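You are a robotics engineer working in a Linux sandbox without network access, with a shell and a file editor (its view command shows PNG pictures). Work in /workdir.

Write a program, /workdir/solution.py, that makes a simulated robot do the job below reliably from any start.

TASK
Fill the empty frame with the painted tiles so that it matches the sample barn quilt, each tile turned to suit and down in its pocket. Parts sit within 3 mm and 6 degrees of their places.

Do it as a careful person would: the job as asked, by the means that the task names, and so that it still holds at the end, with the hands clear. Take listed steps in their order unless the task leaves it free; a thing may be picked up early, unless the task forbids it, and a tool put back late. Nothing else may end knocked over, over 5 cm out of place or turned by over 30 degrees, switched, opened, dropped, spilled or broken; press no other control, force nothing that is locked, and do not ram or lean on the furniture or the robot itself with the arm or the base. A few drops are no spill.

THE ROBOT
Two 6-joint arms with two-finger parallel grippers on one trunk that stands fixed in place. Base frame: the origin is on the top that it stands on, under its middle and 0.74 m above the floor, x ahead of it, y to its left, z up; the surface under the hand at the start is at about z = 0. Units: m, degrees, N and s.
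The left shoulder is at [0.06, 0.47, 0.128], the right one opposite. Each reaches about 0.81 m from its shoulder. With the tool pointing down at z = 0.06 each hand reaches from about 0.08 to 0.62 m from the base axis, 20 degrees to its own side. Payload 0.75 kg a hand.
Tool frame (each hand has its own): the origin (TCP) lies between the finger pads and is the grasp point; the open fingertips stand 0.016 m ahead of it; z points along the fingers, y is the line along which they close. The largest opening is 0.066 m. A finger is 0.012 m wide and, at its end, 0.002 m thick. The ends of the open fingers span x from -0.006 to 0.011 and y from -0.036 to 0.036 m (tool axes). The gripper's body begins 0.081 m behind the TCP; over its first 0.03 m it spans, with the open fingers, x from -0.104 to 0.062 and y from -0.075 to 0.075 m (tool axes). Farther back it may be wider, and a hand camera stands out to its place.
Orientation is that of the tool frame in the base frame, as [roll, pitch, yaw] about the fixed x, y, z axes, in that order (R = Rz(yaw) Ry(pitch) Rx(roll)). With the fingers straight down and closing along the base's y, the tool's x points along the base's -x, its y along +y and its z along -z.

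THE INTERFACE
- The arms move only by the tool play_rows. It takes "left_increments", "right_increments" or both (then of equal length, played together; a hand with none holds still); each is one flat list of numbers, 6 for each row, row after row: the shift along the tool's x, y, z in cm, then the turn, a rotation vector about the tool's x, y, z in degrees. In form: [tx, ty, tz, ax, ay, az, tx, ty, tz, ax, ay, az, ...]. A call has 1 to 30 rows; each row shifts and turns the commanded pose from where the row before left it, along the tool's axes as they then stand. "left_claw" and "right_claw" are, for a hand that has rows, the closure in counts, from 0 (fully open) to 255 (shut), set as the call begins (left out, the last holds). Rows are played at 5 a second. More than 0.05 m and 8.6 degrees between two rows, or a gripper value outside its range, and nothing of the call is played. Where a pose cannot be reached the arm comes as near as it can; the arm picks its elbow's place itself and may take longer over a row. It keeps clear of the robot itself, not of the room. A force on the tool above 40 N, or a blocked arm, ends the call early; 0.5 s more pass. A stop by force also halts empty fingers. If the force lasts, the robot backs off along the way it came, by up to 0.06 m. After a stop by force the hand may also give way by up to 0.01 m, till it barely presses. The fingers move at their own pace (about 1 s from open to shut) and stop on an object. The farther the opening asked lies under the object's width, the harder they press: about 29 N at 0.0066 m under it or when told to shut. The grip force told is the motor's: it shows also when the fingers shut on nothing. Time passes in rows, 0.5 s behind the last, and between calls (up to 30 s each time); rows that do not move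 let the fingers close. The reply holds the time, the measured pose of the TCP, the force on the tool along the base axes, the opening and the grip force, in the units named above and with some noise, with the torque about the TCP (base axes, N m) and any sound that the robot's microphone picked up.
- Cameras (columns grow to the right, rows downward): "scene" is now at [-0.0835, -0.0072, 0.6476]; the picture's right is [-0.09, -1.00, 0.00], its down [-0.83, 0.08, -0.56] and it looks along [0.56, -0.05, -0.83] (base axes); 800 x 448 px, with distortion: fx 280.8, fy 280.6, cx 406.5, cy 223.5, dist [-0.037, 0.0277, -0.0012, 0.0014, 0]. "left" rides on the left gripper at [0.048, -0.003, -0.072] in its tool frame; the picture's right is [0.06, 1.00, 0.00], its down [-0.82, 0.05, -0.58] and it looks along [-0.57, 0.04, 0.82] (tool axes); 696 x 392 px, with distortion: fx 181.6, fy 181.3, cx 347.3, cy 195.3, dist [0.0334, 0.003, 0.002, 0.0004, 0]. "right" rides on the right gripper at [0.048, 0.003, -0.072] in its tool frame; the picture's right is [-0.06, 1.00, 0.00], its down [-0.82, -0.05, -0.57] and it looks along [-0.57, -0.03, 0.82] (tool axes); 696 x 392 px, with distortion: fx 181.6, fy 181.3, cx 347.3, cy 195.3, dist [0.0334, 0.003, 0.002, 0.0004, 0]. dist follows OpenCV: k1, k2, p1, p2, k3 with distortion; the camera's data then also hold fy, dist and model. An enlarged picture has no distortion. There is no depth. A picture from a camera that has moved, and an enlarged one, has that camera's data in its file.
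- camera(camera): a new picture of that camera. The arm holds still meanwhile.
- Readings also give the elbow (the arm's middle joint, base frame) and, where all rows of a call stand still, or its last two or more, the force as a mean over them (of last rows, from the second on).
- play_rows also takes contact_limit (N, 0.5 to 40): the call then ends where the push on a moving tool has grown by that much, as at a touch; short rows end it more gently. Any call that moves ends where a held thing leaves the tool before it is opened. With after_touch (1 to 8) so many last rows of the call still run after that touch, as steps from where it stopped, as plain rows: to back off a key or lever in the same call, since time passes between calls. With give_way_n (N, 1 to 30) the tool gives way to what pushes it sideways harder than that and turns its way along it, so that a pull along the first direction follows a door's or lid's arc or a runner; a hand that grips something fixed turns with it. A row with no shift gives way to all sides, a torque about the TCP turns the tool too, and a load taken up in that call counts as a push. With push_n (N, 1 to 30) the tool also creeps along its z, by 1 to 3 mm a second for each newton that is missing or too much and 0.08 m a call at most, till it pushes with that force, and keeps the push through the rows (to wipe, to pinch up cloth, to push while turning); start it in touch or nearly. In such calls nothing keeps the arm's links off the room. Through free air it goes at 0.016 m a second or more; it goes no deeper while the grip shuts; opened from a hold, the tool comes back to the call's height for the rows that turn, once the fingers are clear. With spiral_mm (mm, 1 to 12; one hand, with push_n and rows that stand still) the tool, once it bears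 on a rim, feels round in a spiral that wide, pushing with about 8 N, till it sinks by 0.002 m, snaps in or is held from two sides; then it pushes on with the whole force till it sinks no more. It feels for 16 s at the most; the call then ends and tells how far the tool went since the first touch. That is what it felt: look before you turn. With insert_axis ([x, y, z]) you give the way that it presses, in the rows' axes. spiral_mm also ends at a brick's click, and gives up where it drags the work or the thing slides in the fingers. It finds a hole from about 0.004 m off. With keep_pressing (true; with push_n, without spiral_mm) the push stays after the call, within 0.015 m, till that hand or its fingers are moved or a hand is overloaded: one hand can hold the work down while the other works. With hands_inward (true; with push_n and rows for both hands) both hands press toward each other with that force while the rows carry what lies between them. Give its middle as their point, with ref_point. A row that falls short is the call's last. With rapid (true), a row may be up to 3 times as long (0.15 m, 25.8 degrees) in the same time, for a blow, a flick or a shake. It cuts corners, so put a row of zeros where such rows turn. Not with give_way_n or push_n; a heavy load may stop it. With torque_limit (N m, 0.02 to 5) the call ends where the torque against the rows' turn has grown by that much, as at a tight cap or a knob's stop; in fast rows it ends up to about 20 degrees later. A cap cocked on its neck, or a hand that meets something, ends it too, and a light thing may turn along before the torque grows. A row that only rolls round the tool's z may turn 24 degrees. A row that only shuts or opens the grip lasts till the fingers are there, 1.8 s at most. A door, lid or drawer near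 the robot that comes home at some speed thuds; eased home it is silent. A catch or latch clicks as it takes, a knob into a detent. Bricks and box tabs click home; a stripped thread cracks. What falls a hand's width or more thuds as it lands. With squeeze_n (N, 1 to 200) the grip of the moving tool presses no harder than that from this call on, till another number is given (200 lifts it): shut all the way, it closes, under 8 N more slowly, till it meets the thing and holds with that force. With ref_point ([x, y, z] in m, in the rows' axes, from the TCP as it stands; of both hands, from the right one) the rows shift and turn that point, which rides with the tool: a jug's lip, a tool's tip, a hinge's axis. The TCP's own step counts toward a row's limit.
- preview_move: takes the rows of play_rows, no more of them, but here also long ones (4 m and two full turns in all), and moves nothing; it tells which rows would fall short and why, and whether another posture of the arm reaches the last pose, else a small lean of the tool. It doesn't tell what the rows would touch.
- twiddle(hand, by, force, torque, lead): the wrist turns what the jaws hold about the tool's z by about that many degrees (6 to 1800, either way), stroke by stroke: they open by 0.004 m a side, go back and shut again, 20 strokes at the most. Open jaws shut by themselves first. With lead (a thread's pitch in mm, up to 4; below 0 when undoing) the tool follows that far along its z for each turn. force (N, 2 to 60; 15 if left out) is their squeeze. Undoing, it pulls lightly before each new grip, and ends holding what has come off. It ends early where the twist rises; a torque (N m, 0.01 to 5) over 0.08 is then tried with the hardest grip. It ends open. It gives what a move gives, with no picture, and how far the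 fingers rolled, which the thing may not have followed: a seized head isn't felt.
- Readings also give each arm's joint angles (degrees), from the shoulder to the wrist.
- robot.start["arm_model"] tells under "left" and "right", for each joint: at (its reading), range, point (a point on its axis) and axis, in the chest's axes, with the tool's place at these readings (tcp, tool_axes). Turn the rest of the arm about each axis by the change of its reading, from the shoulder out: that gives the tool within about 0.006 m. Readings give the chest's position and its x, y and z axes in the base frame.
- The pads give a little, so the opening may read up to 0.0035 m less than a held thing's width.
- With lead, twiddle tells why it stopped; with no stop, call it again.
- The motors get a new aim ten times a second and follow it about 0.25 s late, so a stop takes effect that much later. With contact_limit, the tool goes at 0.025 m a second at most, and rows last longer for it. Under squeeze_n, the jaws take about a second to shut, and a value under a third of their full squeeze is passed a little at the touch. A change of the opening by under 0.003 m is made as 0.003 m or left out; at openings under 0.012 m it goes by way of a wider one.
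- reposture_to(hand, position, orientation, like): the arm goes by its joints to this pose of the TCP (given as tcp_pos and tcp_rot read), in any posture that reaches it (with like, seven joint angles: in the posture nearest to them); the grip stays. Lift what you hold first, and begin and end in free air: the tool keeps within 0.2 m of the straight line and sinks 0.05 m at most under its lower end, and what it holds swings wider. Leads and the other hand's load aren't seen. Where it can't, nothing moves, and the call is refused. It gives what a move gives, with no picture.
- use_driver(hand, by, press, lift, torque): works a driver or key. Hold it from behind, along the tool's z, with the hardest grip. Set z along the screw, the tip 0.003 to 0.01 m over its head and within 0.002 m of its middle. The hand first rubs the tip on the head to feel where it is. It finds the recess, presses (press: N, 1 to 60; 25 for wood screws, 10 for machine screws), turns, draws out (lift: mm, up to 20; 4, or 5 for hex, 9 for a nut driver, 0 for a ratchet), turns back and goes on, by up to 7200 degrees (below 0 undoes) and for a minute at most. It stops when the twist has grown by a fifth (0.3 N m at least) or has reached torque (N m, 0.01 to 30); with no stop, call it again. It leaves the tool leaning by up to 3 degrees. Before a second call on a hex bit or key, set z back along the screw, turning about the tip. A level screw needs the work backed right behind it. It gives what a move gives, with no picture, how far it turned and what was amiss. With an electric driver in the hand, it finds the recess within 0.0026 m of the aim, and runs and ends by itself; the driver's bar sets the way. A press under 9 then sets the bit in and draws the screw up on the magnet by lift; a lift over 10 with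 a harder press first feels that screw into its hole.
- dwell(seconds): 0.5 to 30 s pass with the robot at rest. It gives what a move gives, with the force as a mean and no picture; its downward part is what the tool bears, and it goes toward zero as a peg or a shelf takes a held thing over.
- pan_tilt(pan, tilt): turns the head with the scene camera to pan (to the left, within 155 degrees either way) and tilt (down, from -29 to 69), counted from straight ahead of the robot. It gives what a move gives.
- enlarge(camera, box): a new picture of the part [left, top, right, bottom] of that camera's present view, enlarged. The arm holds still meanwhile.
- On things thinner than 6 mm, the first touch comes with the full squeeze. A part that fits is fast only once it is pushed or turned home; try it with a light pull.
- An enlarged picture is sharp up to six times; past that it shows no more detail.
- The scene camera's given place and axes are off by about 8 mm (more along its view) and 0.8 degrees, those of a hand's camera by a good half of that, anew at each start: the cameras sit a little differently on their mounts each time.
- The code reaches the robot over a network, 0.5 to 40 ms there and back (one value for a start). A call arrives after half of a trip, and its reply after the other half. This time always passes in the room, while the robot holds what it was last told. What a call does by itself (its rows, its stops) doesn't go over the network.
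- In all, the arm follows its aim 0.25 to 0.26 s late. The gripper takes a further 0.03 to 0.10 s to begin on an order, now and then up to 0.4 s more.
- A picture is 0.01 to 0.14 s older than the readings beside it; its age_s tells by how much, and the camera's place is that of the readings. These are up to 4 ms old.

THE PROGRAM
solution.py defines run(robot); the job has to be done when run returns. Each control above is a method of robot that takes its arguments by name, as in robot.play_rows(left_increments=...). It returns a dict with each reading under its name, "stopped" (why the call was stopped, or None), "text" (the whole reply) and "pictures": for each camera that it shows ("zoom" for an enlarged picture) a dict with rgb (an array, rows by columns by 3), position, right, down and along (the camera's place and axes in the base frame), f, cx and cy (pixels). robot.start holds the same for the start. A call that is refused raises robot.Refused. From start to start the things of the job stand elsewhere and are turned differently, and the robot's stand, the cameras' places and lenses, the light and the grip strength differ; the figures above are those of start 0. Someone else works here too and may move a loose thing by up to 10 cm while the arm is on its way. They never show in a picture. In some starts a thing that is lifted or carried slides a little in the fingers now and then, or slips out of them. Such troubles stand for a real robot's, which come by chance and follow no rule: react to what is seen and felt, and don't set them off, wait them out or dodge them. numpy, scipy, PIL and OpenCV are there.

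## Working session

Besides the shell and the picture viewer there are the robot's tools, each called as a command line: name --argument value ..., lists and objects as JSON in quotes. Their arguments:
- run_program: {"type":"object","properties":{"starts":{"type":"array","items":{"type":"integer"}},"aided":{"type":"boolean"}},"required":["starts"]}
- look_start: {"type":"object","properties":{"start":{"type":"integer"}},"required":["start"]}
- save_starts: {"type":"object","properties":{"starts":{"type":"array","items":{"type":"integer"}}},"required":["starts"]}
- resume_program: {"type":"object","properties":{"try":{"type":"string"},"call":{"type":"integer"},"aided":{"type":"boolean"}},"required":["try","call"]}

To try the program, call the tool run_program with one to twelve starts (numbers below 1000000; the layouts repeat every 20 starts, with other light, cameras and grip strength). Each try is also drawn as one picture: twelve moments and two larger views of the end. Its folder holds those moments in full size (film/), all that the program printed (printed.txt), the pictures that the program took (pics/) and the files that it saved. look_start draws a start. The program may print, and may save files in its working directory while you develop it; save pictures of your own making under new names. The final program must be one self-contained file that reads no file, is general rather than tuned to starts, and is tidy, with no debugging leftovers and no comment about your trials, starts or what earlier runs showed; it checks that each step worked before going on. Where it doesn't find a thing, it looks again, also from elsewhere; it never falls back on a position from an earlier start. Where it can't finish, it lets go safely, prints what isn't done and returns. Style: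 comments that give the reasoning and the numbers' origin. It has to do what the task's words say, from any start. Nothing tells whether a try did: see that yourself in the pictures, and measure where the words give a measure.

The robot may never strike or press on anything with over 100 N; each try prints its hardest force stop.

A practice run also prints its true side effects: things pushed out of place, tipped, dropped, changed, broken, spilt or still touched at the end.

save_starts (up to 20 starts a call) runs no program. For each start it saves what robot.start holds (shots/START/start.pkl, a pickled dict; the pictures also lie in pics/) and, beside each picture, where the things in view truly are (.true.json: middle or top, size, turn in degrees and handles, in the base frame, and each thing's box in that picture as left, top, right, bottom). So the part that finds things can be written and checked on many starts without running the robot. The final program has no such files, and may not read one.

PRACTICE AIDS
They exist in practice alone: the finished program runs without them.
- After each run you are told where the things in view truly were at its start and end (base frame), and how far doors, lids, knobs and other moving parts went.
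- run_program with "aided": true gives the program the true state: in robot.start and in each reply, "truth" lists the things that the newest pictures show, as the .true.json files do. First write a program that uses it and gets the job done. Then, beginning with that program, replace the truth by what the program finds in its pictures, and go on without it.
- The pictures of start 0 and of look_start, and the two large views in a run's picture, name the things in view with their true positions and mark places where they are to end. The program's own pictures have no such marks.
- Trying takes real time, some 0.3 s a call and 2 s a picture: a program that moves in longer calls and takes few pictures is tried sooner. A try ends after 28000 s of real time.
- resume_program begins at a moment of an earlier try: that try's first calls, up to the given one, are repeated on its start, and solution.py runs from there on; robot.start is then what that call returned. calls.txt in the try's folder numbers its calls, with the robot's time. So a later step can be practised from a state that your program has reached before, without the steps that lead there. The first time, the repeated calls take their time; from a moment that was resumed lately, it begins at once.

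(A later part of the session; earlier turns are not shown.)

```bash
cd /workdir && cat src/b_vision.py
```

```text
# -------------------------------------------------------------------- vision

# Hue (middle, half width, degrees) and least saturation of the key colours,
# wide enough for lit tops, shaded sides and the cameras' colour casts.
KEY_COLOURS = {"red": (-1, 13, 0.5), "teal": (172, 25, 0.28),
               "blue": (224, 22, 0.3), "pink": (316, 32, 0.08)}
CELL = 2 * MM               # grain of the rectified pictures used for searching
SAMPLE_SLOPE = 72 * DEG     # of the easel, from the level


def camera_pose(picture):
    u, _, v = np.linalg.svd(np.column_stack(
        [picture["right"], picture["down"], picture["along"]]))
    return pose(picture["position"], u @ v)


class Block:
    """A box between two corners in its own frame: an obstacle to sight or hand."""

    def __init__(self, placed, low, high):
        self.into = inverse(placed)
        self.low, self.high = np.array(low, float), np.array(high, float)

    def crossed(self, eye, points):
        eye = apply(self.into, eye)
        rays = apply(self.into, points) - eye + 1e-12
        first, second = (self.low - eye) / rays, (self.high - eye) / rays
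        enters, leaves = np.minimum(first, second).max(-1), np.maximum(first, second).min(-1)
        return (enters < leaves) & (enters < 1) & (leaves > 0)

    def distance(self, points):
        """Negative inside."""
        local = apply(self.into, points)
        out = np.maximum(self.low - local, local - self.high)
        return np.linalg.norm(np.maximum(out, 0), axis=-1) + np.minimum(out.max(-1), 0)


def tile_block(tile, margin=0.0):
    half = HALF_TILE + margin
    return Block(tile, (-half, -half, -TILE_HEIGHT - margin), (half, half, 0))


def frame_blocks(frame):
    """The frame as a slab up to the dividers' tops, and its four rims."""
    return [Block(frame, (-HALF_FRAME, -HALF_FRAME, -FLOOR_Z), (HALF_FRAME, HALF_FRAME, DIVIDER_HEIGHT))] + [
        Block(frame @ pose(turn=UP * k * np.pi / 2), (1.5 * PITCH + HALF_POCKET, -HALF_FRAME, -FLOOR_Z),
              (HALF_FRAME, HALF_FRAME, RIM_HEIGHT)) for k in range(4)]


class View:
    """An undistorted picture with the best known pose of its camera."""

    def __init__(self, picture, camera):
        self.camera = camera
        self.f = picture["f"]
        self.centre = np.array([picture["cx"], picture["cy"]])
        self.rgb = cv2.GaussianBlur(picture["rgb"].astype(np.float32), (0, 0), 0.7)
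        self.free = np.ones(self.rgb.shape[:2], np.float32)
        self.free[:3] = self.free[-3:] = self.free[:, :3] = self.free[:, -3:] = 0
        self.blocks = []

    def behind(self, blocks):
        """The same view, told that these blocks stand in the way."""
        other = copy.copy(self)
        other.blocks = self.blocks + list(blocks)
        return other

    def project(self, points):
        local = apply(inverse(self.camera), points)
        return self.f * local[..., :2] / np.maximum(local[..., 2:], MM) + self.centre

    def pixels_per_metre(self, points):
        return self.f / np.maximum(apply(inverse(self.camera), points)[..., 2], MM)

    @staticmethod
    def sample(image, pixels):
        """The image at an (n, m, 2) array of pixels; zero outside."""
        return cv2.remap(image, pixels.astype(np.float32), None, cv2.INTER_LINEAR)

    def sees(self, points):
        seen = self.sample(self.free, self.project(points)[None])[0] > 0.99
        for block in self.blocks:
            seen &= ~block.crossed(self.camera[:3, 3], points)
        return seen

    def hide(self, points, margin=3):
        """Marks what lies behind the convex hull of the points as unseen."""
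        hull = cv2.convexHull(np.clip(self.project(points), -2e4, 2e4).astype(np.int32))
        cv2.fillConvexPoly(self.free, hull, 0)
        cv2.polylines(self.free, [hull], True, 0, 2 * margin)

    def rectify(self, plane, half):
        """Colours and visibility on a patch of a plane, and the patch's points."""
        x, y = np.meshgrid(*[np.arange(-h, h + CELL / 2, CELL) for h in half])
        points = np.dstack([x, y, 0 * x])
        pixels = self.project(apply(plane, points))
        blur = 0.3 * CELL * self.pixels_per_metre(plane[:3, 3])
        smooth = cv2.GaussianBlur(self.rgb, (0, 0), float(np.clip(blur, 0.3, 3)))
        return self.sample(smooth, pixels), self.sample(self.free, pixels) > 0.5, points


def key_paint(rgb, kind):
    """How much each pixel looks like the key colour of that kind, 0 to 1."""
    hue, saturation, value = cv2.split(cv2.cvtColor(rgb / np.float32(255), cv2.COLOR_RGB2HSV))
    middle, width, least = KEY_COLOURS[kind]
    off = np.abs((hue - middle + 180) % 360 - 180)
    # Glare pales every colour, and may burn pink out to pure white.
    least *= 1 - 0.4 * ramp(value, 0.9, 0.98)
    paint = ramp(off, 1.15 * width, 0.85 * width) * ramp(value, 0.12, 0.2) * ramp(saturation / least, 0.8, 1.2)
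    return np.maximum(paint, ramp(rgb.min(-1), 230, 245)) if kind == "pink" else paint


def light_paint(rgb, kind):
    """Grows with the yellowness (pink tiles) or whiteness (others) of a colour."""
    if kind == "pink":
        return np.maximum(rgb[..., :2].min(-1) - rgb[..., 2], 0)
    return rgb.min(-1)


def turned_grid(half, yaw):
    """Coordinates of a template's cells in a frame turned by yaw."""
    count = int(half / CELL)
    x, y = np.meshgrid(*[np.arange(-count, count + 1) * CELL] * 2)
    return x * np.cos(yaw) + y * np.sin(yaw), y * np.cos(yaw) - x * np.sin(yaw)


def correlate(image, weights):
    return cv2.filter2D(image.astype(np.float32), -1, weights.astype(np.float32),
                        borderType=cv2.BORDER_CONSTANT)


def tile_scores(rgb, seen, kind, yaws, lone=True):
    """For each yaw, a map of how well a tile's top fits there (1 is perfect)."""
    key = key_paint(rgb, kind) * seen
    # The light half is told from table and board by being the lightest thing near.
    light = light_paint(rgb, kind)
    lightest = cv2.dilate(cv2.blur(light, (3, 3)), np.ones((25, 25)))
    light = ramp(light / np.maximum(lightest, 60), 0.65, 0.85) * seen * (1 - key)
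    maps = []
    for yaw in yaws:
        x, y = turned_grid(0.036, yaw)
        size = np.maximum(abs(x), abs(y))
        first = (size < HALF_TILE) & (x + y > MM)
        second = (size < HALF_TILE) & (x + y < -MM)
        ring = (size > HALF_TILE + MM) & (size < HALF_TILE + 6 * MM) & lone
        area = first.sum() + second.sum()
        maps.append(correlate(key, (first - 1.0 * second - 0.25 * ring) / area)
                    + correlate(light, (second - 1.0 * first - 0.5 * ring) / area))
    return np.array(maps)


def spot_tiles(view, kind, middle, half, least=0.45):
    """Rough poses of the tiles of one kind whose tops lie about level with middle."""
    plane = pose(middle)
    rgb, seen, points = view.rectify(plane, np.add(half, 0.03))
    yaws = np.arange(0, 360, 12) * DEG
    scores = tile_scores(rgb, seen, kind, yaws)
    best = scores.max(0) * np.all(np.abs(points[..., :2]) <= half, axis=-1)
    found = []
    while best.max() > least:
        at = np.unravel_index(best.argmax(), best.shape)
        tile = plane @ pose(points[at], UP * yaws[scores[:, at[0], at[1]].argmax()])
        if painted_as(view, tile, kind):
            found.append(tile)
        best[np.linalg.norm(points - points[at], axis=-1) < 0.025] = 0
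    return found


def spot_frame(view, middle, half, yaws, heights=(0,)):
    """Rough pose of the empty frame: light pockets within dark bars."""
    best = (-np.inf, None)
    for height in heights:
        plane = shifted(middle, UP * (height + DIVIDER_HEIGHT))
        rgb, seen, points = view.rectify(plane, np.add(half, 0.12))
        level = np.log(rgb[..., 1] + 10) * seen
        around = cv2.blur(level, (21, 21)) / (cv2.blur(seen * 1.0, (21, 21)) + 1e-6)
        contrast = np.clip(level - around, -0.5, 0.3) * seen
        near = np.all(np.abs(points[..., :2]) <= half, axis=-1)
        for yaw in yaws:
            x, y = turned_grid(0.145, yaw)
            size = np.maximum(abs(x), abs(y))
            to_bar = np.minimum(*[abs((v + PITCH / 2) % PITCH - PITCH / 2) for v in (x, y)])
            dark = (size < HALF_FRAME) & ((size > 2 * PITCH - MM) | (to_bar < 2.5 * MM))
            light = (size < 2 * PITCH) & (to_bar > 5 * MM)
            score = correlate(contrast, light / light.sum() - dark / dark.sum()) * near
            at = np.unravel_index(score.argmax(), score.shape)
            if score[at] > best[0]:
                best = score[at], plane @ pose(points[at] - UP * DIVIDER_HEIGHT, UP * yaw)
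    return best[1]


class Fit:
    """A fitted pose, the share of the expected edges that were met, and the
    information (inverse covariance) that the picture gave about it."""

    def __init__(self, fitted, share, count, information):
        self.pose, self.share, self.count, self.information = fitted, share, count, information


def locate_edges(view, placed, points, along, inward, reach, rate):
    """Searches across model edges for their place in the picture.

    rate(inside, outside, index) says how much a pair of colours looks like the
    edge. Returns the indices met, their pixels, the normals, and how many
    points were in view.
    """
    world = apply(placed, points)
    pixels = view.project(world)
    tangent = unit(view.project(apply(placed, points + along * MM)) - pixels + 1e-9)
    normal = tangent[:, ::-1] * [1, -1]
    towards = view.project(apply(placed, points + inward * MM)) - pixels
    normal *= np.where((towards * normal).sum(1) > 0, -1, 1)[:, None]
    index = np.flatnonzero(view.sees(world))
    if len(index) == 0:
        return index, pixels[index], normal[index], 0
    pixels, tangent, normal = pixels[index], tangent[index], normal[index]
    limit = np.maximum(reach * view.pixels_per_metre(world[index]), 1.5)
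    steps = np.arange(-np.ceil(limit.max()) - 3, np.ceil(limit.max()) + 3.1, 0.5)
    lines = pixels[:, None] + normal[:, None] * steps[:, None]
    colours = sum(view.sample(view.rgb, lines + k * tangent[:, None]) for k in (-1, 0, 1)) / 3
    # Colours are compared 1.5 px to either side, just beyond the blur of an edge.
    inside, outside, steps = colours[:, :-6], colours[:, 6:], steps[3:-3]
    change = np.linalg.norm(colours[:, 4:-2] - colours[:, 2:-4], axis=-1)
    peak = (change >= np.roll(change, 1, 1)) & (change > np.roll(change, -1, 1))
    peak &= (np.abs(steps) <= limit[:, None]) & (view.sample(view.free, lines)[:, 3:-3] > 0.99)
    score = rate(inside, outside, index) * peak * (1 - 0.3 * (steps / limit[:, None]) ** 2)
    at = np.clip(score.argmax(1), 1, len(steps) - 2)
    row = np.arange(len(index))
    before, top, after = (change[row, at + k] for k in (-1, 0, 1))
    offset = steps[at] + 0.25 * np.clip((before - after) / (before - 2 * top + after - 1e-6), -1, 1)
    met = score[row, at] > 0.2
    return index[met], (pixels + normal * offset[:, None])[met], normal[met], len(index)


def fit_edges(view, start, edges, reaches, prior, sigma):
    """Moves a pose till the model's edges lie on those of the picture.

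    edges(view, pose) gives the model's visible edge points and their rating;
    the search narrows from reach to reach (mm). The pose is held to prior
    with standard deviations sigma, along its own axes.
    """
    current, share, count, information = start, 0.0, 0, np.zeros((6, 6))
    for reach in reaches:
        points, along, inward, rate = edges(view, current)
        index, pixels, normal, expected = locate_edges(
            view, current, points, along, inward, reach * MM, rate)
        if len(index) < 8:
            return Fit(current, 0.0, 0, np.zeros((6, 6)))
        points = points[index]
        for _ in range(4):
            local = inverse(view.camera) @ current
            x, y, z = apply(local, points).T
            error = ((view.project(apply(current, points)) - pixels) * normal).sum(1)
            slope = np.column_stack([normal, -(normal[:, 0] * x + normal[:, 1] * y) / z])
            slope = (slope * (view.f / z)[:, None]) @ local[:3, :3]
            jacobian = np.hstack([slope, np.cross(points, slope)])
            # Cauchy weights; an edge is taken as good to a pixel, since
            # neighbouring points share most of their error.
            scale = np.maximum(0.3 * reach * MM * view.f / z, 0.5)
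            weight = 1 / (1 + (error / scale) ** 2)
            information = (jacobian.T * weight) @ jacobian
            pull = (jacobian.T * weight) @ error + difference(prior, current) / sigma ** 2
            current = stepped(current, -np.linalg.solve(information + np.diag(sigma ** -2.0), pull))
        count = int(np.sum(np.abs(error) < np.maximum(0.35 * MM * view.f / z, 0.8)))
        share = count / expected
    return Fit(current, share, count, information)


def foot_corners(tile):
    return apply(tile, (SIDES + np.roll(SIDES, 1, 0)) * HALF_TILE - UP * TILE_HEIGHT)


def face_colour(view, tile, points):
    world = apply(tile, points)
    seen = view.sees(world)
    if not seen.any():
        return np.full(3, -1000.0)
    return np.median(view.sample(view.rgb, view.project(world[seen])[None])[0], axis=0)


def unlike(colours, known, shade):
    """Distance of colours from a known one whose brightness may be off by the factor shade."""
    gain = np.clip((colours * known).sum(-1) / ((known ** 2).sum(-1) + 1), 1 / shade, shade)
    return np.linalg.norm(colours - gain[..., None] * known, axis=-1)


HALF_TOP = np.array([[3, 3, 0], [13, -7, 0], [-7, 13, 0], [13, 3, 0], [3, 13, 0],
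                     [13, 13, 0], [8, 8, 0], [8, -1, 0], [-1, 8, 0]]) * MM


def tile_edges(view, tile):
    """The edges of a tile that face the camera, each known by the colour within."""
    eye = apply(inverse(tile), view.camera[:3, 3])
    marks = np.linspace(-0.85, 0.85, 10)[:, None]
    key, light = [(face_colour(view, tile, half), half.mean(0)) for half in (HALF_TOP, -HALF_TOP)]
    lines = [(marks * [HALF_TILE, -HALF_TILE, 0], unit(SIDES[0] - SIDES[1]), SIDES[0], *key)]
    for out, along, top in zip(SIDES, np.roll(SIDES, 1, 0), (key, key, light, light)):
        edge = (out + marks * along) * HALF_TILE
        lines.append((edge, along, -out, *top))
        # A side face counts once it is seen at more than a grazing 5 degrees.
        if unit(eye - out * HALF_TILE) @ out > 0.09:
            waist = edge - UP * TILE_HEIGHT / 2
            side = face_colour(view, tile, waist[2:-2]), waist.mean(0)
            lines.append((edge - UP * TILE_HEIGHT, along, UP, *side))
            for end in (along, -along):
                upright = (out + end) * HALF_TILE + (marks[1::3] - 1) * UP * TILE_HEIGHT / 2
                lines.append((upright, UP, -end, *side))
    points, along, inward, colours, middles = (
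        np.vstack([np.broadcast_to(line[k], line[0].shape) for line in lines]) for k in range(5))
    # The hand's shadow often lies across a face, so its shades close to the edge
    # count as well as its middle one, and each may be a little lighter or darker.
    shades = [colours]
    for part in (0.1, 0.3):
        close = apply(tile, points + part * (middles - points))
        shade = view.sample(view.rgb, view.project(close)[None])[0]
        same_paint = np.minimum(unlike(shade, colours, 3), unlike(colours, shade, 3)) < 15 + 30 * part
        shades.append(np.where((same_paint & view.sees(close))[:, None], shade, colours))

    def rate(inside, outside, index):
        strange = np.min([unlike(inside, shade[index, None], 1.2) for shade in shades], axis=0)
        step = np.linalg.norm(outside - inside, axis=-1)
        return ramp(step, 4, 30) / (1 + (strange / (15 + 0.25 * step)) ** 4)

    return points, along, inward, rate


def painted_as(view, tile, kind):
    """Whether the two halves of the top have the colours of that kind."""
    key, light = (face_colour(view, tile, sign * HALF_TOP) for sign in (1, -1))
    paint = key_paint(np.float32([[key, light]]).clip(0), kind)[0]
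    # Either half may lie in the hand's shadow, so brightness itself does not count.
    paleness = [light_paint(colour, kind) / max(colour.max(), 45) for colour in (key, light)]
    return paint[0] > 0.4 and paint[1] < 0.4 and paleness[1] > paleness[0] + 0.1


def fit_tile(view, guess, kind, sigma):
    """The tile near guess. Unless the first fit is all but perfect, fits from
    tilted and shifted starts compete with it."""
    ways = [np.array([np.cos(a), np.sin(a), 0]) for a in np.arange(6) * np.pi / 3]
    steps = [np.zeros(6)] + [np.r_[way * 2.5 * MM, 0, 0, 0] for way in ways[::2]] + [
        np.r_[0, 0, 0, way * 18 * DEG] for way in ways]
    best = Fit(guess, 0.0, 0, None)
    for step in steps:
        start = stepped(guess, np.clip(step, -1.5 * sigma, 1.5 * sigma))
        fit = fit_edges(view, start, tile_edges, (5, 3.5, 2.5, 1.5, 1), guess, sigma)
        if fit.share > best.share and fit.count >= 22 and painted_as(view, fit.pose, kind):
            best = fit
        if best.share > 0.95:
            break
    return best


def frame_lines():
    """Points on the top and foot edges of the frame's walls, with the way
    along the wall, the way out of it and whether it is a top edge."""
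    rows = []
    for out, along in zip(SIDES, np.roll(SIDES, 1, 0)):
        for pocket, mark in itertools.product(POCKETS, (-14, -7, 0, 7, 14)):
            foot = pocket_middle(pocket) - out * HALF_POCKET + along * mark * MM
            height = RIM_HEIGHT if foot @ out < -1.5 * PITCH else DIVIDER_HEIGHT
            rows += [(foot + UP * WALL_FOOT, along, out, False), (foot + UP * height, along, out, True)]
        for mark in np.arange(-96, 97, 6):
            rows.append((out * HALF_FRAME + along * mark * MM + UP * RIM_HEIGHT, along, out, True))
    return [np.array(column) for column in zip(*rows)]


FRAME_LINES = frame_lines()


def frame_edges(view, frame, seated=()):
    """The outline of the frame's dark walls against what lies behind them, and
    the diagonals of the tiles that are seated at these poses within it."""
    points, along, out, top = FRAME_LINES
    facing = ((apply(inverse(frame), view.camera[:3, 3]) - points) * out).sum(1) > 0
    lines = [np.hstack([points, along, -out])[facing != top]]
    for tile in seated:
        for mark in np.linspace(-0.75, 0.75, 8) * HALF_TILE:
            lines.append(np.r_[apply(tile, (mark, -mark, 0.05 * MM)), unit(tile[:3, 0] - tile[:3, 1]), tile[:3, 0]])
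    lines = np.vstack(lines)
    lines = lines[view.behind(tile_block(frame @ tile, 1.5 * MM) for tile in seated).sees(apply(frame, lines[:, :3]))]
    diagonal = lines[:, 2:3] > TILE_HEIGHT

    def rate(inside, outside, index):
        wall, ground = inside[..., :2].mean(-1), outside[..., :2].mean(-1)
        return np.where(diagonal[index], ramp(np.linalg.norm(outside - inside, axis=-1), 20, 70),
                        ramp((ground - wall) / (ground + 10), 0.05, 0.45))

    return lines[:, :3], lines[:, 3:6], lines[:, 6:], rate


def refit_frame(view, guess, seated):
    """The frame within 5 mm of guess. Its edges and their shadows run side by
    side a few millimetres apart, so fits from a grid of starts compete."""
    edges = frame_edges(view, guess, seated)
    fits = [fit_edges(view, guess @ pose((x, y, 0)), lambda *_: edges, (2, 1.5, 1, 0.7), guess, spread(2.5, 0.35))
            for x, y in itertools.product(np.arange(-2, 3) * 2.5 * MM, repeat=2)]
    return max(fits, key=lambda fit: fit.count - np.sum((difference(guess, fit.pose)[:3] / (2 * MM)) ** 2))


def finger_points(gap, side, x, thick, back):
    """Points of a finger in the frame of the fingertips. x runs from -1 to 1
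    over its width, thick from 0 (pad) to 1 (outside), back from its tip."""
    x, thick, back = np.broadcast_arrays(x, thick, back)
    return np.stack([x * (TIP_HALF_WIDTH + WIDENING * back),
                     side * (gap / 2 + thick * THICKENING * back), -back], -1)


def finger_outline(gap):
    """The three edges of each finger's silhouette: tip, far pad edge, near back."""
    marks = np.linspace(0.1, 1, 12)
    points, along, inward = [], [], []
    for side in (-1, 1):
        for line, within in ((finger_points(gap, side, 1.7 * marks - 0.95, 0, 0), -UP),
                             (finger_points(gap, side, -1, 0, marks * 0.018), SIDES[0]),
                             (finger_points(gap, side, 1, 1, marks * 0.012), -SIDES[0])):
            points.append(line)
            along += [unit(line[-1] - line[0])] * len(line)
            inward += [within] * len(line)
    return np.vstack(points), np.array(along), np.array(inward)


def fit_fingers(view, gap):
    """Where the fingertips are, for a view whose camera is given in their frame."""
    points, along, inward = finger_outline(gap)
    level = np.log(view.rgb.max(-1) + 15)
    # The cameras sit up to a centimetre off their stated place on the hand.
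    shifts = np.array(list(itertools.product(np.arange(-14, 14.5), np.arange(-14, 14.5),
                                             np.arange(-14, 14.5, 2)))) * MM
    body = np.vstack([finger_points(gap, side, x, 0.3, np.array([2, 6, 10]) * MM)
                      for side in (-1, 1) for x in (-0.7, 0, 0.7)])
    across = unit(np.cross(along, points - view.camera[:3, 3]))
    across *= np.sign((across * inward).sum(1))[:, None]
    within, beyond = (view.sample(level, view.project(shifts[:, None] + p))
                      for p in (np.vstack([points + across * MM, body]), points - across * MM))
    within[within == 0] = np.median(level)
    start = pose(shifts[(np.minimum(beyond, np.median(level)).mean(1) - within.mean(1)).argmax()])

    def rate(inside, outside, _):
        finger, ground = inside.max(-1), outside.max(-1)
        return ramp(ground - finger, 10, 60) * ramp(finger, 110, 70)

    return fit_edges(view, start, lambda *_: (points, along, inward, rate),
                     (2, 1, 0.5), start, spread(5, 0.3))


def read_sample(view):
    """The sample as {pocket: (kind, yaw)} and the pose of its face, or None.

    The sample leans on an easel behind the board. Upright planes at several
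    distances are tried; the right one shows sixteen tiles at the frame's pitch.
    """
    yaws = np.arange(4) * np.pi / 2
    cells = np.round([pocket_middle(p)[:2] / CELL for p in POCKETS]).astype(int)
    best = (0, None, None)
    for distance, yaw in itertools.product(np.arange(0.52, 0.72, 0.02), np.array([-8, 0, 8]) * DEG):
        plane = pose((distance, 0, 0.13), UP * yaw) @ pose(turn=(0, -SAMPLE_SLOPE, 0))
        rgb, seen, points = view.rectify(plane, (0.17, 0.26))
        scores = np.array([tile_scores(rgb, seen, kind, yaws, lone=False) for kind in KEY_COLOURS])
        scores = scores.reshape(-1, *seen.shape)
        likeliest = cv2.dilate(scores.max(0), np.ones((3, 3)))
        total = sum(np.roll(likeliest, (-dy, -dx), (0, 1)) for dx, dy in cells)
        y, x = np.unravel_index(total.argmax(), total.shape)
        if total[y, x] > best[0]:
            votes = [np.roll(scores, (2 - y - dy, 2 - x - dx), (1, 2))[:, :5, :5].max((1, 2))
                     for dx, dy in cells]
            best = total[y, x], np.array(votes), plane @ pose(points[y, x])
    _, votes, face = best
    if votes is None:
        return None
    ranked = np.sort(votes, axis=1)
    if ranked[:, -1].min() < 0.45 or (ranked[:, -1] - ranked[:, -2]).min() < 0.1:
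        return None
    kinds = list(KEY_COLOURS)
    return {p: (kinds[v // 4], yaws[v % 4]) for p, v in zip(POCKETS, votes.argmax(1))}, face
```

```bash
cd /workdir && cat src/c_arm.py src/z_dev.py
```

```text
# ---------------------------------------------------------------------- arms

class Trouble(Exception):
    """A step did not work out; the scene has to be looked at anew."""


JOINTS = [0, 1, 3, 4, 5, 6]             # the third of the seven readings is fixed
TIPS = pose((0, 0, 0.016))              # the fingertips, seen from the TCP
DOWN = pose(turn=np.diag([-1., 1, -1]))
WRIST_BACK = 0.216                      # from the fingertips to the wrist's centre
LINK = 0.303                            # upper arm and forearm are about equally long
LONGEST_REACH = 2 * LINK - 7 * MM
FOOT_EDGE = 0.1                         # sideways from the shoulder; a wall may stand just beyond
EASY_REACH = 0.51                       # beyond it the hand's scatter grows from 1 to several mm
CRAMPED_REACH = 0.23                    # at about 0.2 the hand meets the arm's own foot
FULL_OPENING = 66.1 * MM
TRAVEL_Z = 0.07                         # a held tile then clears the others by 25 mm
HAND_VIEW = [150, 20, 545, 242]         # the part of the picture ahead of the fingers
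WIDE_VIEW = [70, 0, 626, 313]
TIP_VIEW = [240, 95, 460, 219]

# What the readings do not tell, with its usual size: the place of the arm's
# foot, the zeros of four joints, the seat of the hand and the sag of three links.
ERROR_SIZES = np.r_[spread(12, (0.5, 0.5, 3)), np.full(4, 3 * DEG),
                    spread(2.5, (0.6, 0.6, 3)), np.full(3, 3 * DEG)]

# A joint follows its aim only once that leads by enough to beat the friction.
# Middle and half width of this dead band, fitted to free moves of these arms;
# two parts grow with gravity's lever about the joint (per metre).
SAG = np.array([0, 2.23, 1.81, 2.5, 0, 0]) * DEG
FRICTION = np.array([0.1, 0.15, 0.43, 0.12, 0.19, 0.12]) * DEG
LOAD_FRICTION = np.array([0, 1.27, 0, 0, 0, 0]) * DEG
ROW_UNITS = spread(10, 1)               # rows are given in centimetres and degrees


def read_pose(reply, side):
    turn = Rotation.from_euler("xyz", reply[side + "_tcp_rot"], degrees=True)
    return pose(reply[side + "_tcp_pos"], turn.as_matrix())


class Arm:
    """One arm, moved by the true pose of its fingertips."""

    def __init__(self, robot, side):
        self.robot, self.side = robot, side
        self.outwards = 1 if side == "left" else -1
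        # Beside the board, out of the head camera's sight lines and the other arm's way.
        self.parking = pose((0.33, 0.42 * self.outwards, 0.24)) @ DOWN
        start = robot.start
        model = start["arm_model"][side]
        self.home = np.radians(model["at"])[JOINTS]
        self.limits = np.radians(model["range"])[JOINTS]
        self.points = np.array(model["point"])[JOINTS] + start["chest position"]
        self.axes = unit(np.array(model["axis"])[JOINTS])
        self.home_tcp = read_pose(start, side)
        self.stated_mount = inverse(self.home_tcp) @ camera_pose(start["pictures"][side])
        self.mount = inverse(TIPS) @ self.stated_mount
        self.errors = np.zeros(len(ERROR_SIZES))
        self.doubt = np.diag(ERROR_SIZES ** 2)
        self.joints = self.aim = self.home
        self.command, self.command_known = self.home_tcp, False     # the pose that rows start from
        self.gap = start[side + "_finger_gap"]
        self.tile = self.held = None    # the tile in the fingers, and its pose seen from their tips

    # Kinematics

    def tcp(self, joints):
        """The TCP as the robot reads it, and its Jacobian."""
        chain, axes, points = np.eye(4), [], []
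        for axis, point, angle in zip(self.axes, self.points, joints - self.home):
            axes.append(chain[:3, :3] @ axis)
            points.append(apply(chain, point))
            link = pose(turn=axis * angle)
            link[:3, 3] = point - link[:3, :3] @ point
            chain = chain @ link
        chain = chain @ self.home_tcp
        return chain, np.vstack([np.cross(axes, chain[:3, 3] - points).T, np.transpose(axes)])

    def read_tcp(self, joints):
        return self.tcp(joints)[0]

    def tips(self, joints=None, errors=None):
        """Where the fingertips truly are at these joint readings."""
        joints = self.joints if joints is None else joints
        errors = self.errors if errors is None else errors
        levers = self.tcp(joints)[1][2]     # gravity's lever about each joint
        bend = np.r_[0, errors[6:10], 0] + levers * np.r_[0, errors[[16, 17, 18, 18]], 0]
        foot = stepped(pose(self.points[1]), errors[:6]) @ pose(-self.points[1])
        return stepped(foot @ self.tcp(joints + bend)[0] @ TIPS, errors[10:16])

    def solve(self, target, joints, forward):
        """Newton's method for forward(joints) = target, from the given joints."""
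        for _ in range(40):
            miss = twist(forward(joints), target)
            if np.abs(miss).max() < 1e-5:
                return joints
            slope = self.tcp(joints)[1]
            step = np.linalg.solve(slope.T @ slope + 1e-6 * np.eye(6), slope.T @ miss)
            joints = joints + step * min(1, 0.3 / np.abs(step).max())
            joints[2] = max(joints[2], 4 * DEG)     # the elbow stays up
        raise Trouble(f"the {self.side} arm cannot reach")

    def joints_for(self, tips, near=None):
        joints = self.solve(tips, self.joints if near is None else near, self.tips).copy()
        joints[5] = wrapped(joints[5])
        if np.any(joints < self.limits[:, 0] + 2 * DEG) or np.any(joints > self.limits[:, 1] - 2 * DEG):
            raise Trouble(f"the {self.side} arm would meet a joint's limit")
        return joints

    def short_step(self, tips, joints):
        """Joint angles after a short step, and which joints rest in it.

        The dead bands of shoulder and elbow are some 10 mm wide at the hand,
        and turning them round spoils the height. So both rest in a level step,
        and the shoulder wherever it would have to rise. The hand pitches
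        instead, by a degree for 4 mm.
        """
        usual, spared = self.joints_for(tips, joints), joints
        level = abs(tips[2, 3] - self.tips(joints)[2, 3]) < 0.5 * MM
        resting = np.array([0, level or usual[1] < joints[1], level, 0, 0, 0], bool)
        for _ in range(5):
            slope = self.tcp(spared)[1]
            slope[:3, 1] = 0                        # this column now stands for the pitch,
            if level:
                slope[:, 2] = np.r_[UP, 0, 0, 0]    # and this one for the height
            step = np.linalg.solve(slope, twist(self.tips(spared), tips))
            pitch, step[resting] = abs(step[1]), 0
            spared = spared + np.clip(step, -0.2, 0.2)
        if resting.any() and pitch < 2.5 * DEG and np.abs(step).max() < 1e-3:
            return spared, resting
        return usual, np.zeros(6, bool)

    def shoulder(self):
        return self.points[1] + self.errors[:3]

    def wrist(self, tips):
        """The wrist's centre, seen from the shoulder."""
        return apply(tips, -UP * WRIST_BACK) - self.shoulder()

    def reach(self, tips):
        return np.linalg.norm(self.wrist(tips))

    def elbow_out(self, tips):
        """How far the elbow's housing (0.11 wide) stands out sideways from the shoulder.

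        With the hand near the arm's foot the upper arm leans back and outwards.
        Its crooked end lies 11.3 degrees behind the line to the elbow's joint.
        """
        x, y, z = self.wrist(tips)
        flat = np.hypot(x, y)
        slope = np.arctan2(z, flat) + np.arccos(min(1, self.reach(tips) / (2 * LINK))) + 11.3 * DEG
        return ((LINK * np.cos(slope) - 0.015) * y * self.outwards + 0.055 * abs(x)) / flat

    def strain(self, tips):
        """0 for an easy pose, growing towards a stretched or a cramped arm, infinite out of reach."""
        x, y, _ = self.wrist(tips)
        roll = wrapped(np.arctan2(y, x) - yaw_of(tips @ DOWN))
        if self.reach(tips) > LONGEST_REACH or abs(roll) > 160 * DEG:
            return np.inf
        return ((max(0, self.reach(tips) - EASY_REACH) / 0.043) ** 2
                + (max(0, CRAMPED_REACH - self.reach(tips)) / 0.02) ** 2
                + (max(0, self.elbow_out(tips) - FOOT_EDGE) / 0.005) ** 2)

    def farther(self, tips, distance):
        """The pose moved level, away from the shoulder."""
        return shifted(tips, distance * unit((tips[:3, 3] - self.shoulder()) * (1, 1, 0)))

    def drawn_in(self, tips, spare=8 * MM):
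        """The pose, moved towards the shoulder till that much reach is to spare."""
        while self.reach(tips) > LONGEST_REACH - spare and abs(tips[2, 3]) < 0.3:
            tips = self.farther(tips, -2 * MM)
        return tips

    # Motion

    def line(self, start, end, step):
        """Joint angles along a line of the TCP, which bends round the shoulder
        where the elbow would stand out. The wrist's roll is spread evenly over
        it, so that it never passes its stop."""
        first, last = self.read_tcp(start), self.read_tcp(end)
        swing = np.cross(first[:3, 2], last[:3, 2])
        swing *= np.arccos(min(1, first[:3, 2] @ last[:3, 2])) / (np.linalg.norm(swing) + 1e-12)
        shift = last[:3, 3] - first[:3, 3]
        turn = np.linalg.norm(swing) + abs(end[5] - start[5]) + 1.5 * abs(end[0] - start[0])
        count = int(np.ceil(max(np.linalg.norm(shift) / step, turn / (8 * DEG), 1)))
        widest = max(FOOT_EDGE, self.elbow_out(self.tips(start)), self.elbow_out(self.tips(end))) + 2 * MM
        path = [start]
        for part in np.arange(1, count) / count:
            between = pose(first[:3, 3] + part * shift, pose(turn=part * swing)[:3, :3] @ first[:3, :3])
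            for detour in np.arange(0, 0.1, 0.004):
                joints = self.solve(self.farther(between, detour), path[-1], self.read_tcp).copy()
                if self.elbow_out(self.tips(joints)) < widest:
                    break
            joints[5] = start[5] + part * (end[5] - start[5])
            path.append(joints)
        return path[1:] + [end]

    def band(self, joints):
        """Middle and half width of each joint's dead band."""
        levers = self.tcp(joints)[1][2]
        return SAG * levers, FRICTION + LOAD_FRICTION * np.abs(levers)

    def move(self, *legs, opening=None, fine=False):
        """Takes the fingertips along legs of (pose, step per row).

        Each joint's aim is led by its dead band in the way that it has to
        turn, and a row of its own takes up the band where a leg begins. In
        fine moves no joint turns round within a leg.
        """
        aims, joints = [], self.joints
        middle, half = self.band(joints)
        edge = np.clip((self.aim - joints - middle) / half, -1, 1)
        for target, step in legs:
            if fine:
                end, resting = self.short_step(target, joints)
                count = int(np.linalg.norm(twist(self.tips(joints), target)[:3]) / step) + 1
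                path = np.linspace(joints, end, count + 1)[1:]
            else:
                path, resting = self.line(joints, self.joints_for(target, joints), step), False
            for index, following in enumerate(path):
                change = following - joints
                wanted = np.where(np.abs(change) > 0.03 * DEG / len(path), np.sign(change), edge)
                wanted = np.where(resting, 0, wanted)
                if index == 0 and np.any(np.abs(wanted - edge) > 0.7):
                    aims.append(joints + middle + wanted * half)
                joints, edge = following, wanted
                middle, half = self.band(joints)
                aims.append(joints + middle + edge * half)
        self.play(aims + [aims[-1]], opening)

    def level(self, target):
        """The pose at the present height of the fingertips."""
        return shifted(target, UP * (self.tips()[2, 3] - target[2, 3]))

    def place(self, target, step, tolerance):
        """A fine move, corrected till the fingertips are over the target."""
        self.move((target, step), fine=True)
        for _ in range(2):
            if np.abs(twist(self.tips(), target)[:2]).max() > tolerance:
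                self.move((self.level(target), 1 * MM), fine=True)

    def lower(self, target, step, tolerance, slide=False):
        """A fine move down, carried on while the fingertips stay too high.
        With slide, they first go level till they are over the target.
        Returns how much too high they ended."""
        deeper = 0
        for _ in range(3):
            legs = [(self.level(target), 1.5 * MM)] if slide else []
            self.move(*legs, (shifted(target, -UP * deeper), step), fine=True)
            high = self.tips()[2, 3] - target[2, 3]
            if high < tolerance:
                break
            deeper, step = min(deeper + 0.8 * high, 3 * MM), 1 * MM
        return high

    def read(self, reply):
        """The pose is read more finely than the joints, so these are worked out from it."""
        self.gap = reply[self.side + "_finger_gap"]
        self.joints = self.solve(read_pose(reply, self.side),
                                 np.radians(reply[self.side + "_joint angles"])[JOINTS], self.read_tcp)
        if reply["stopped"] or "out of reach" in reply["text"]:
            self.aim = self.joints + self.band(self.joints)[0]
            self.command, self.command_known = self.read_tcp(self.aim), False
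            raise Trouble(f"the {self.side} arm stopped: {reply['stopped'] or 'out of reach'}")

    def play(self, aims, opening=None):
        """Plays joint aims as rows of the TCP."""
        rows, command = [], self.command
        for aim in aims:
            following = self.read_tcp(aim)
            step = difference(command, following)
            parts = int(max(np.linalg.norm(step[:3]) / 0.049, np.linalg.norm(step[3:]) / (8.5 * DEG))) + 1
            for left in range(parts, 0, -1):
                # The robot keeps two decimals of a row; the next row makes up for the rest.
                rows.append(np.round(difference(command, following) / left / ROW_UNITS, 2))
                command = stepped(command, rows[-1] * ROW_UNITS)
        for first in range(0, len(rows), 30):
            order = {self.side + "_increments": np.ravel(rows[first:first + 30]).tolist()}
            if opening is not None:
                order[self.side + "_claw"] = int(round(255 * (1 - opening / FULL_OPENING)))
            self.read(self.robot.play_rows(**order))
        self.aim, self.command = aims[-1], command

    def reposture(self, tips):
        """Rows only shift a command that the robot does not tell; this names it outright."""
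        aim = self.joints_for(tips)
        tcp = self.read_tcp(aim)
        position = tcp[:3, 3].round(3)
        angles = Rotation.from_matrix(tcp[:3, :3]).as_euler("xyz", degrees=True).round(1)
        self.read(self.robot.reposture_to(hand=self.side, position=position.tolist(), orientation=angles.tolist(),
                                          like=np.insert(aim / DEG, 2, 0).tolist()))
        self.command = pose(position, Rotation.from_euler("xyz", angles, degrees=True).as_matrix())
        self.aim, self.command_known = aim, True

    def regain_command(self):
        """After a stop: straight up into free air, and there a new command."""
        if not self.command_known:
            here = self.tips()
            high = self.drawn_in(shifted(here, UP * max(0.01, 0.1 - here[2, 3])))
            self.move((here @ pose(-UP * 8 * MM), 3 * MM), (high, 0.01))
            self.reposture(high)

    def set_opening(self, opening):
        """Works the fingers alone, and waits till they have come to rest."""
        for _ in range(3):
            before = self.gap
            self.play([self.aim] * 3, opening)
            if abs(self.gap - opening) < MM or abs(self.gap - before) < 0.3 * MM or (opening == 0 and self.grips()):
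                break

    def grips(self):
        """Whether the opening is that of a held tile; the pads give by up to 3.5 mm."""
        return 2 * HALF_TILE - 4 * MM < self.gap < 2 * HALF_TILE + 0.8 * MM

    def open_ground(self, tips):
        """The nearest place at travel height where the hand may swing round
        freely: clear of the easel ahead and the camera's pole behind."""
        place = np.array([np.clip(tips[0, 3], 0.22, 0.42), np.clip(tips[1, 3], -0.42, 0.42),
                          max(tips[2, 3], TRAVEL_Z)])
        return shifted(tips, place - tips[:3, 3])

    def travel(self, target, opening=None):
        """Up, across the open ground, and to the target, the last part slowly."""
        here = self.tips()
        raised = [self.drawn_in(shifted(p, UP * max(0, TRAVEL_Z - p[2, 3])), 0) for p in (here, target)]
        route = [raised[0]]
        if np.linalg.norm(difference(here, target)[3:]) > 15 * DEG or abs(here[1, 3] - target[1, 3]) > 0.1:
            route += [p for p in map(self.open_ground, raised) if self.strain(p) < np.inf]
        route.append(raised[1])
        speed = 0.025 if self.tile else 0.04
        legs, last = [], here
        for waypoint in route:
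            if np.abs(difference(last, waypoint)).max() > 2 * MM:
                legs.append((waypoint, speed if legs else 0.015))
                last = waypoint
        self.move(*legs, (target, 5 * MM), opening=opening)

    def park(self):
        if np.linalg.norm(self.tips()[:3, 3] - self.parking[:3, 3]) > 0.04:
            self.travel(self.parking)

    # The hand's camera

    def look(self, box=HAND_VIEW):
        """A view from the hand, with the fingers masked."""
        picture = self.robot.enlarge(camera=self.side, box=box)["pictures"]["zoom"]
        self.joints = self.solve(camera_pose(picture) @ inverse(self.stated_mount), self.joints, self.read_tcp)
        tips = self.tips()
        view = View(picture, tips @ self.mount)
        for side in (-1, 1):
            wedge = finger_points(self.gap, side, *np.meshgrid((-1, 1), (0, 1), (0, 0.07))).reshape(-1, 3)
            knuckle = (0.02, side * (self.gap / 2 + 0.05), -0.055)
            view.hide(apply(tips, np.vstack([wedge, knuckle])))
        return view

    def find_fingers(self):
        """Learns how the camera sits relative to the fingertips."""
        picture = self.robot.enlarge(camera=self.side, box=TIP_VIEW)["pictures"]["zoom"]
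        fit = fit_fingers(View(picture, self.mount), self.gap)
        if fit.share > 0.65:
            self.mount = inverse(fit.pose) @ self.mount
        return fit.share > 0.65

    def learn_errors(self, fit, frame):
        """Corrects the model so that the frame, as just seen, lies at frame
        (iterated Kalman filter)."""
        in_hand = inverse(self.tips()) @ fit.pose
        noise = np.linalg.inv(fit.information + np.diag(spread(100, 30) ** -2.0))
        noise += np.diag(spread(0.4, 0.15) ** 2)    # what the model cannot follow

        def miss(errors):
            return difference(frame, self.tips(errors=errors) @ in_hand)

        errors = self.errors
        for _ in range(2):
            now = miss(errors)
            slope = np.column_stack([(miss(errors + step) - now) / 1e-5
                                     for step in np.eye(len(errors)) * 1e-5])
            gain = self.doubt @ slope.T @ np.linalg.inv(slope @ self.doubt @ slope.T + noise)
            errors = self.errors - gain @ (now + slope @ (self.errors - errors))
        self.errors = errors
        self.doubt = self.doubt - gain @ slope @ self.doubt + np.diag((0.005 * ERROR_SIZES) ** 2)



# ---- development hooks (never part of the final program)
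import pickle, time, traceback
_LOG = []; _OUT = []; _N = [0]; _FAULT = {}
np.set_printoptions(precision=2, suppress=True, linewidth=220)
def _say(*a):
    _OUT.append('%d ' % _N[0] + ' '.join(str(x) for x in a))
class _Rec:
    def __init__(s, robot):
        s._r = robot; s.start = robot.start; s.Refused = robot.Refused
    def __getattr__(s, name):
        def call(**kw):
            r = getattr(s._r, name)(**kw); _N[0] += 1
            q = dict(r); q['pictures'] = {k: {a: b for a, b in p.items() if a != 'rgb'} for k, p in r['pictures'].items()}
            _LOG.append((name, kw, q))
            if r.get('stopped'): _say('STOPPED', r['stopped'])
            return r
        return call
def _d(v): return np.r_[v[:3] / MM, v[3:] / DEG].round(1)
def _wd(a, b): return _d(twist(a, b))
def _hook(owner, name, after=None, before=None):
    f = owner[name] if isinstance(owner, dict) else getattr(owner, name)
    def g(*a, **k):
        if before: before(*a, **k)
        r = f(*a, **k)
        if after: after(r, *a, **k)
        return r
    owner.__setitem__(name, g) if isinstance(owner, dict) else setattr(owner, name, g)
def _moved(r, s, *legs, **k):
    if _C.get('on'): return _say('  slide', len(legs), _corners(s), 'err', _wd(legs[-1][0], s.tips())[:3], 'el', round(s.joints[2] / DEG), 'F', _LOG[-1][2].get(s.side + '_contact_force'))
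    t = legs[-1][0]
    _say('  move', s.side[0], (t[:3, 3] / MM).round(0), 'err', _wd(t, s.tips()), 'el', round(s.joints[2] / DEG), 'F', _LOG[-1][2].get(s.side + '_contact_force'), 'gap', round(s.gap / MM, 1), 'fine' if k.get('fine') else '', len(legs))
_hook(Arm, 'move', _moved)
_hook(Arm, 'set_opening', lambda r, s, o: _say('  claw', round(o / MM), round(s.gap / MM, 1), _LOG[-1][2][s.side + '_finger_force'], (s.tips()[:3, 3] / MM).round(1)))
_hook(Arm, 'find_fingers', lambda r, s: _say('fingers', r, s.mount[:3, 3] / MM))
_hook(Arm, 'learn_errors', before=lambda s, fit, frame: _say('  frame', s.side[0], round(fit.share, 2), fit.count, _d(difference(frame, fit.pose))))
_hook(Job, 'calibrate', lambda r, s, a: _say('cal', _d(a.errors[:6]), a.errors[6:10] / DEG, _d(a.errors[10:16]), a.errors[16:] / DEG))
_hook(Job, 'free_hands', before=lambda s: _C.clear())
_hook(Job, 'survey', lambda r, s: _say('survey', len(s.seated), len(s.loose), ' '.join('%s%d,%d,%d/%d' % (t.kind[0], *(t.pose[:3, 3] / MM).round(), round(tilt_of(t.pose) / DEG)) for t in s.loose)))
_hook(Job, 'pick', before=lambda s, a, t, g: _say('PICK', a.side, t.kind, (t.pose[:3, 3] / MM).round(), 'tilt', round(tilt_of(t.pose) / DEG), g[0], round(g[1] / DEG), 't', [r for r in _LOG if 'time_s' in r[2]][-1][2]['time_s']))
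_hook(Job, 'insert', before=lambda s, a, p, g: _say('INSERT', p, a.side, 'lean', round(g[1] / DEG), 'yaw', round(yaw_of(s.seat(p) @ inverse(a.held) @ DOWN) / DEG)))
_hook(Job, 'set_down', before=lambda s, a: _say('SETDOWN'))
_C = {}
def _corners(a):
    p, f = _C['p'], _C['f']
    low = np.where(at_rim(p), np.sign(pocket_middle(p)[:2]), (-1, a.outwards))
    c = apply(inverse(f), foot_corners(a.tips() @ a.held)) - pocket_middle(p); c[:, :2] *= low
    c = c[[np.argmax(c[:, 0] * u + c[:, 1] * v) for u, v in ((1, 1), (-1, 1), (1, -1), (-1, -1))]] / MM
    return 'gap %s far %s z %s yaw %.1f' % ((20.5 - c[0, :2]).round(1), (20.5 + c[3, :2]).round(1), c[:, 2].round(1), wrapped(yaw_of(inverse(f) @ a.tips() @ a.held) - _C['y']) / DEG)
_hook(Job, 'slide_in', before=lambda s, a, p, f, k: (_C.update(p=p, f=f, y=s.pattern[p][1], on=1), _say('TRY', p, a.side, 'close', 'x' if abs(a.tips()[0, 1]) > .7 else 'y', 'el', round(a.joints[2] / DEG), 'tilt', round(tilt_of(a.tips()) / DEG), k)))
_hook(Job, 'confirm', lambda r, s, a, t, p: _say('CONFIRM', r))
_hook(Job, 'inspect', before=lambda s, t, p: _say('INSPECT', p))
_H = [None]
_hook(Job, 'measure_held', lambda r, s, a, v: _say('  held', (a.held[:3, 3] / MM).round(1), 'change', _wd(_H[0], a.held), 'RESULT ' + _corners(a) if _C.pop('on', 0) else ''), lambda s, a, v: _H.__setitem__(0, a.held))
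_hook(globals(), 'fit_tile', lambda r, v, g, *a, **k: (v.camera[2, 3] < .4 or a[1][2] < .002) and _say('    tile' if v.camera[2, 3] < .4 else '    headtile', round(r.share, 2), r.count, _wd(g, r.pose), 'z', round(r.pose[2, 3] / MM, 1)))
_DROPS = {2, 6, 10, 14, 18}
_play = Arm.play
def _arm_fault(s, a, p, g):
    _FAULT['n'] = _FAULT.get('n', 0) + 1
    _FAULT['on'] = _FAULT['n'] in _DROPS
_hook(Job, 'insert', before=_arm_fault)
def _faulty(s, aims, opening=None):
    if not _FAULT.pop('on', 0): return _play(s, aims, opening)
    rng = np.random.default_rng(int(abs(s.home_tcp[0, 3]) * 1e4) + _FAULT['n'])
    k = int(rng.uniform(0.3, 0.9) * len(aims))
    _play(s, aims[:k]); _play(s, aims[k:k + 2], 0.05); _say('DROP', (s.tips()[:3, 3] / MM).round(), k, len(aims))
    s.set_opening(0); s.set_opening(0)
    raise Trouble('injected drop')
Arm.play = _faulty
_print = print
def print(*a): _say('PRINT', *a); _print(_N[0], *a)
_run = run
def run(robot):
    t0 = time.time(); c0 = time.process_time()
    try: _run(_Rec(robot))
    except Exception: _say(traceback.format_exc()); _print(traceback.format_exc()[-600:])
    finally:
        _print('calls', _N[0], 'real', round(time.time() - t0), 'cpu', round(time.process_time() - c0), *['%s %d' % (k, sum(k in l for l in _OUT)) for k in ('INSERT', 'TRY', 'SETDOWN', 'INSPECT', 'survey')])
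        if type(robot).__name__ != 'Replay':
            pickle.dump((robot.start, _LOG), open('log.pkl', 'wb')); open('trace.txt', 'w').write('\n'.join(_OUT) + '\n')
```

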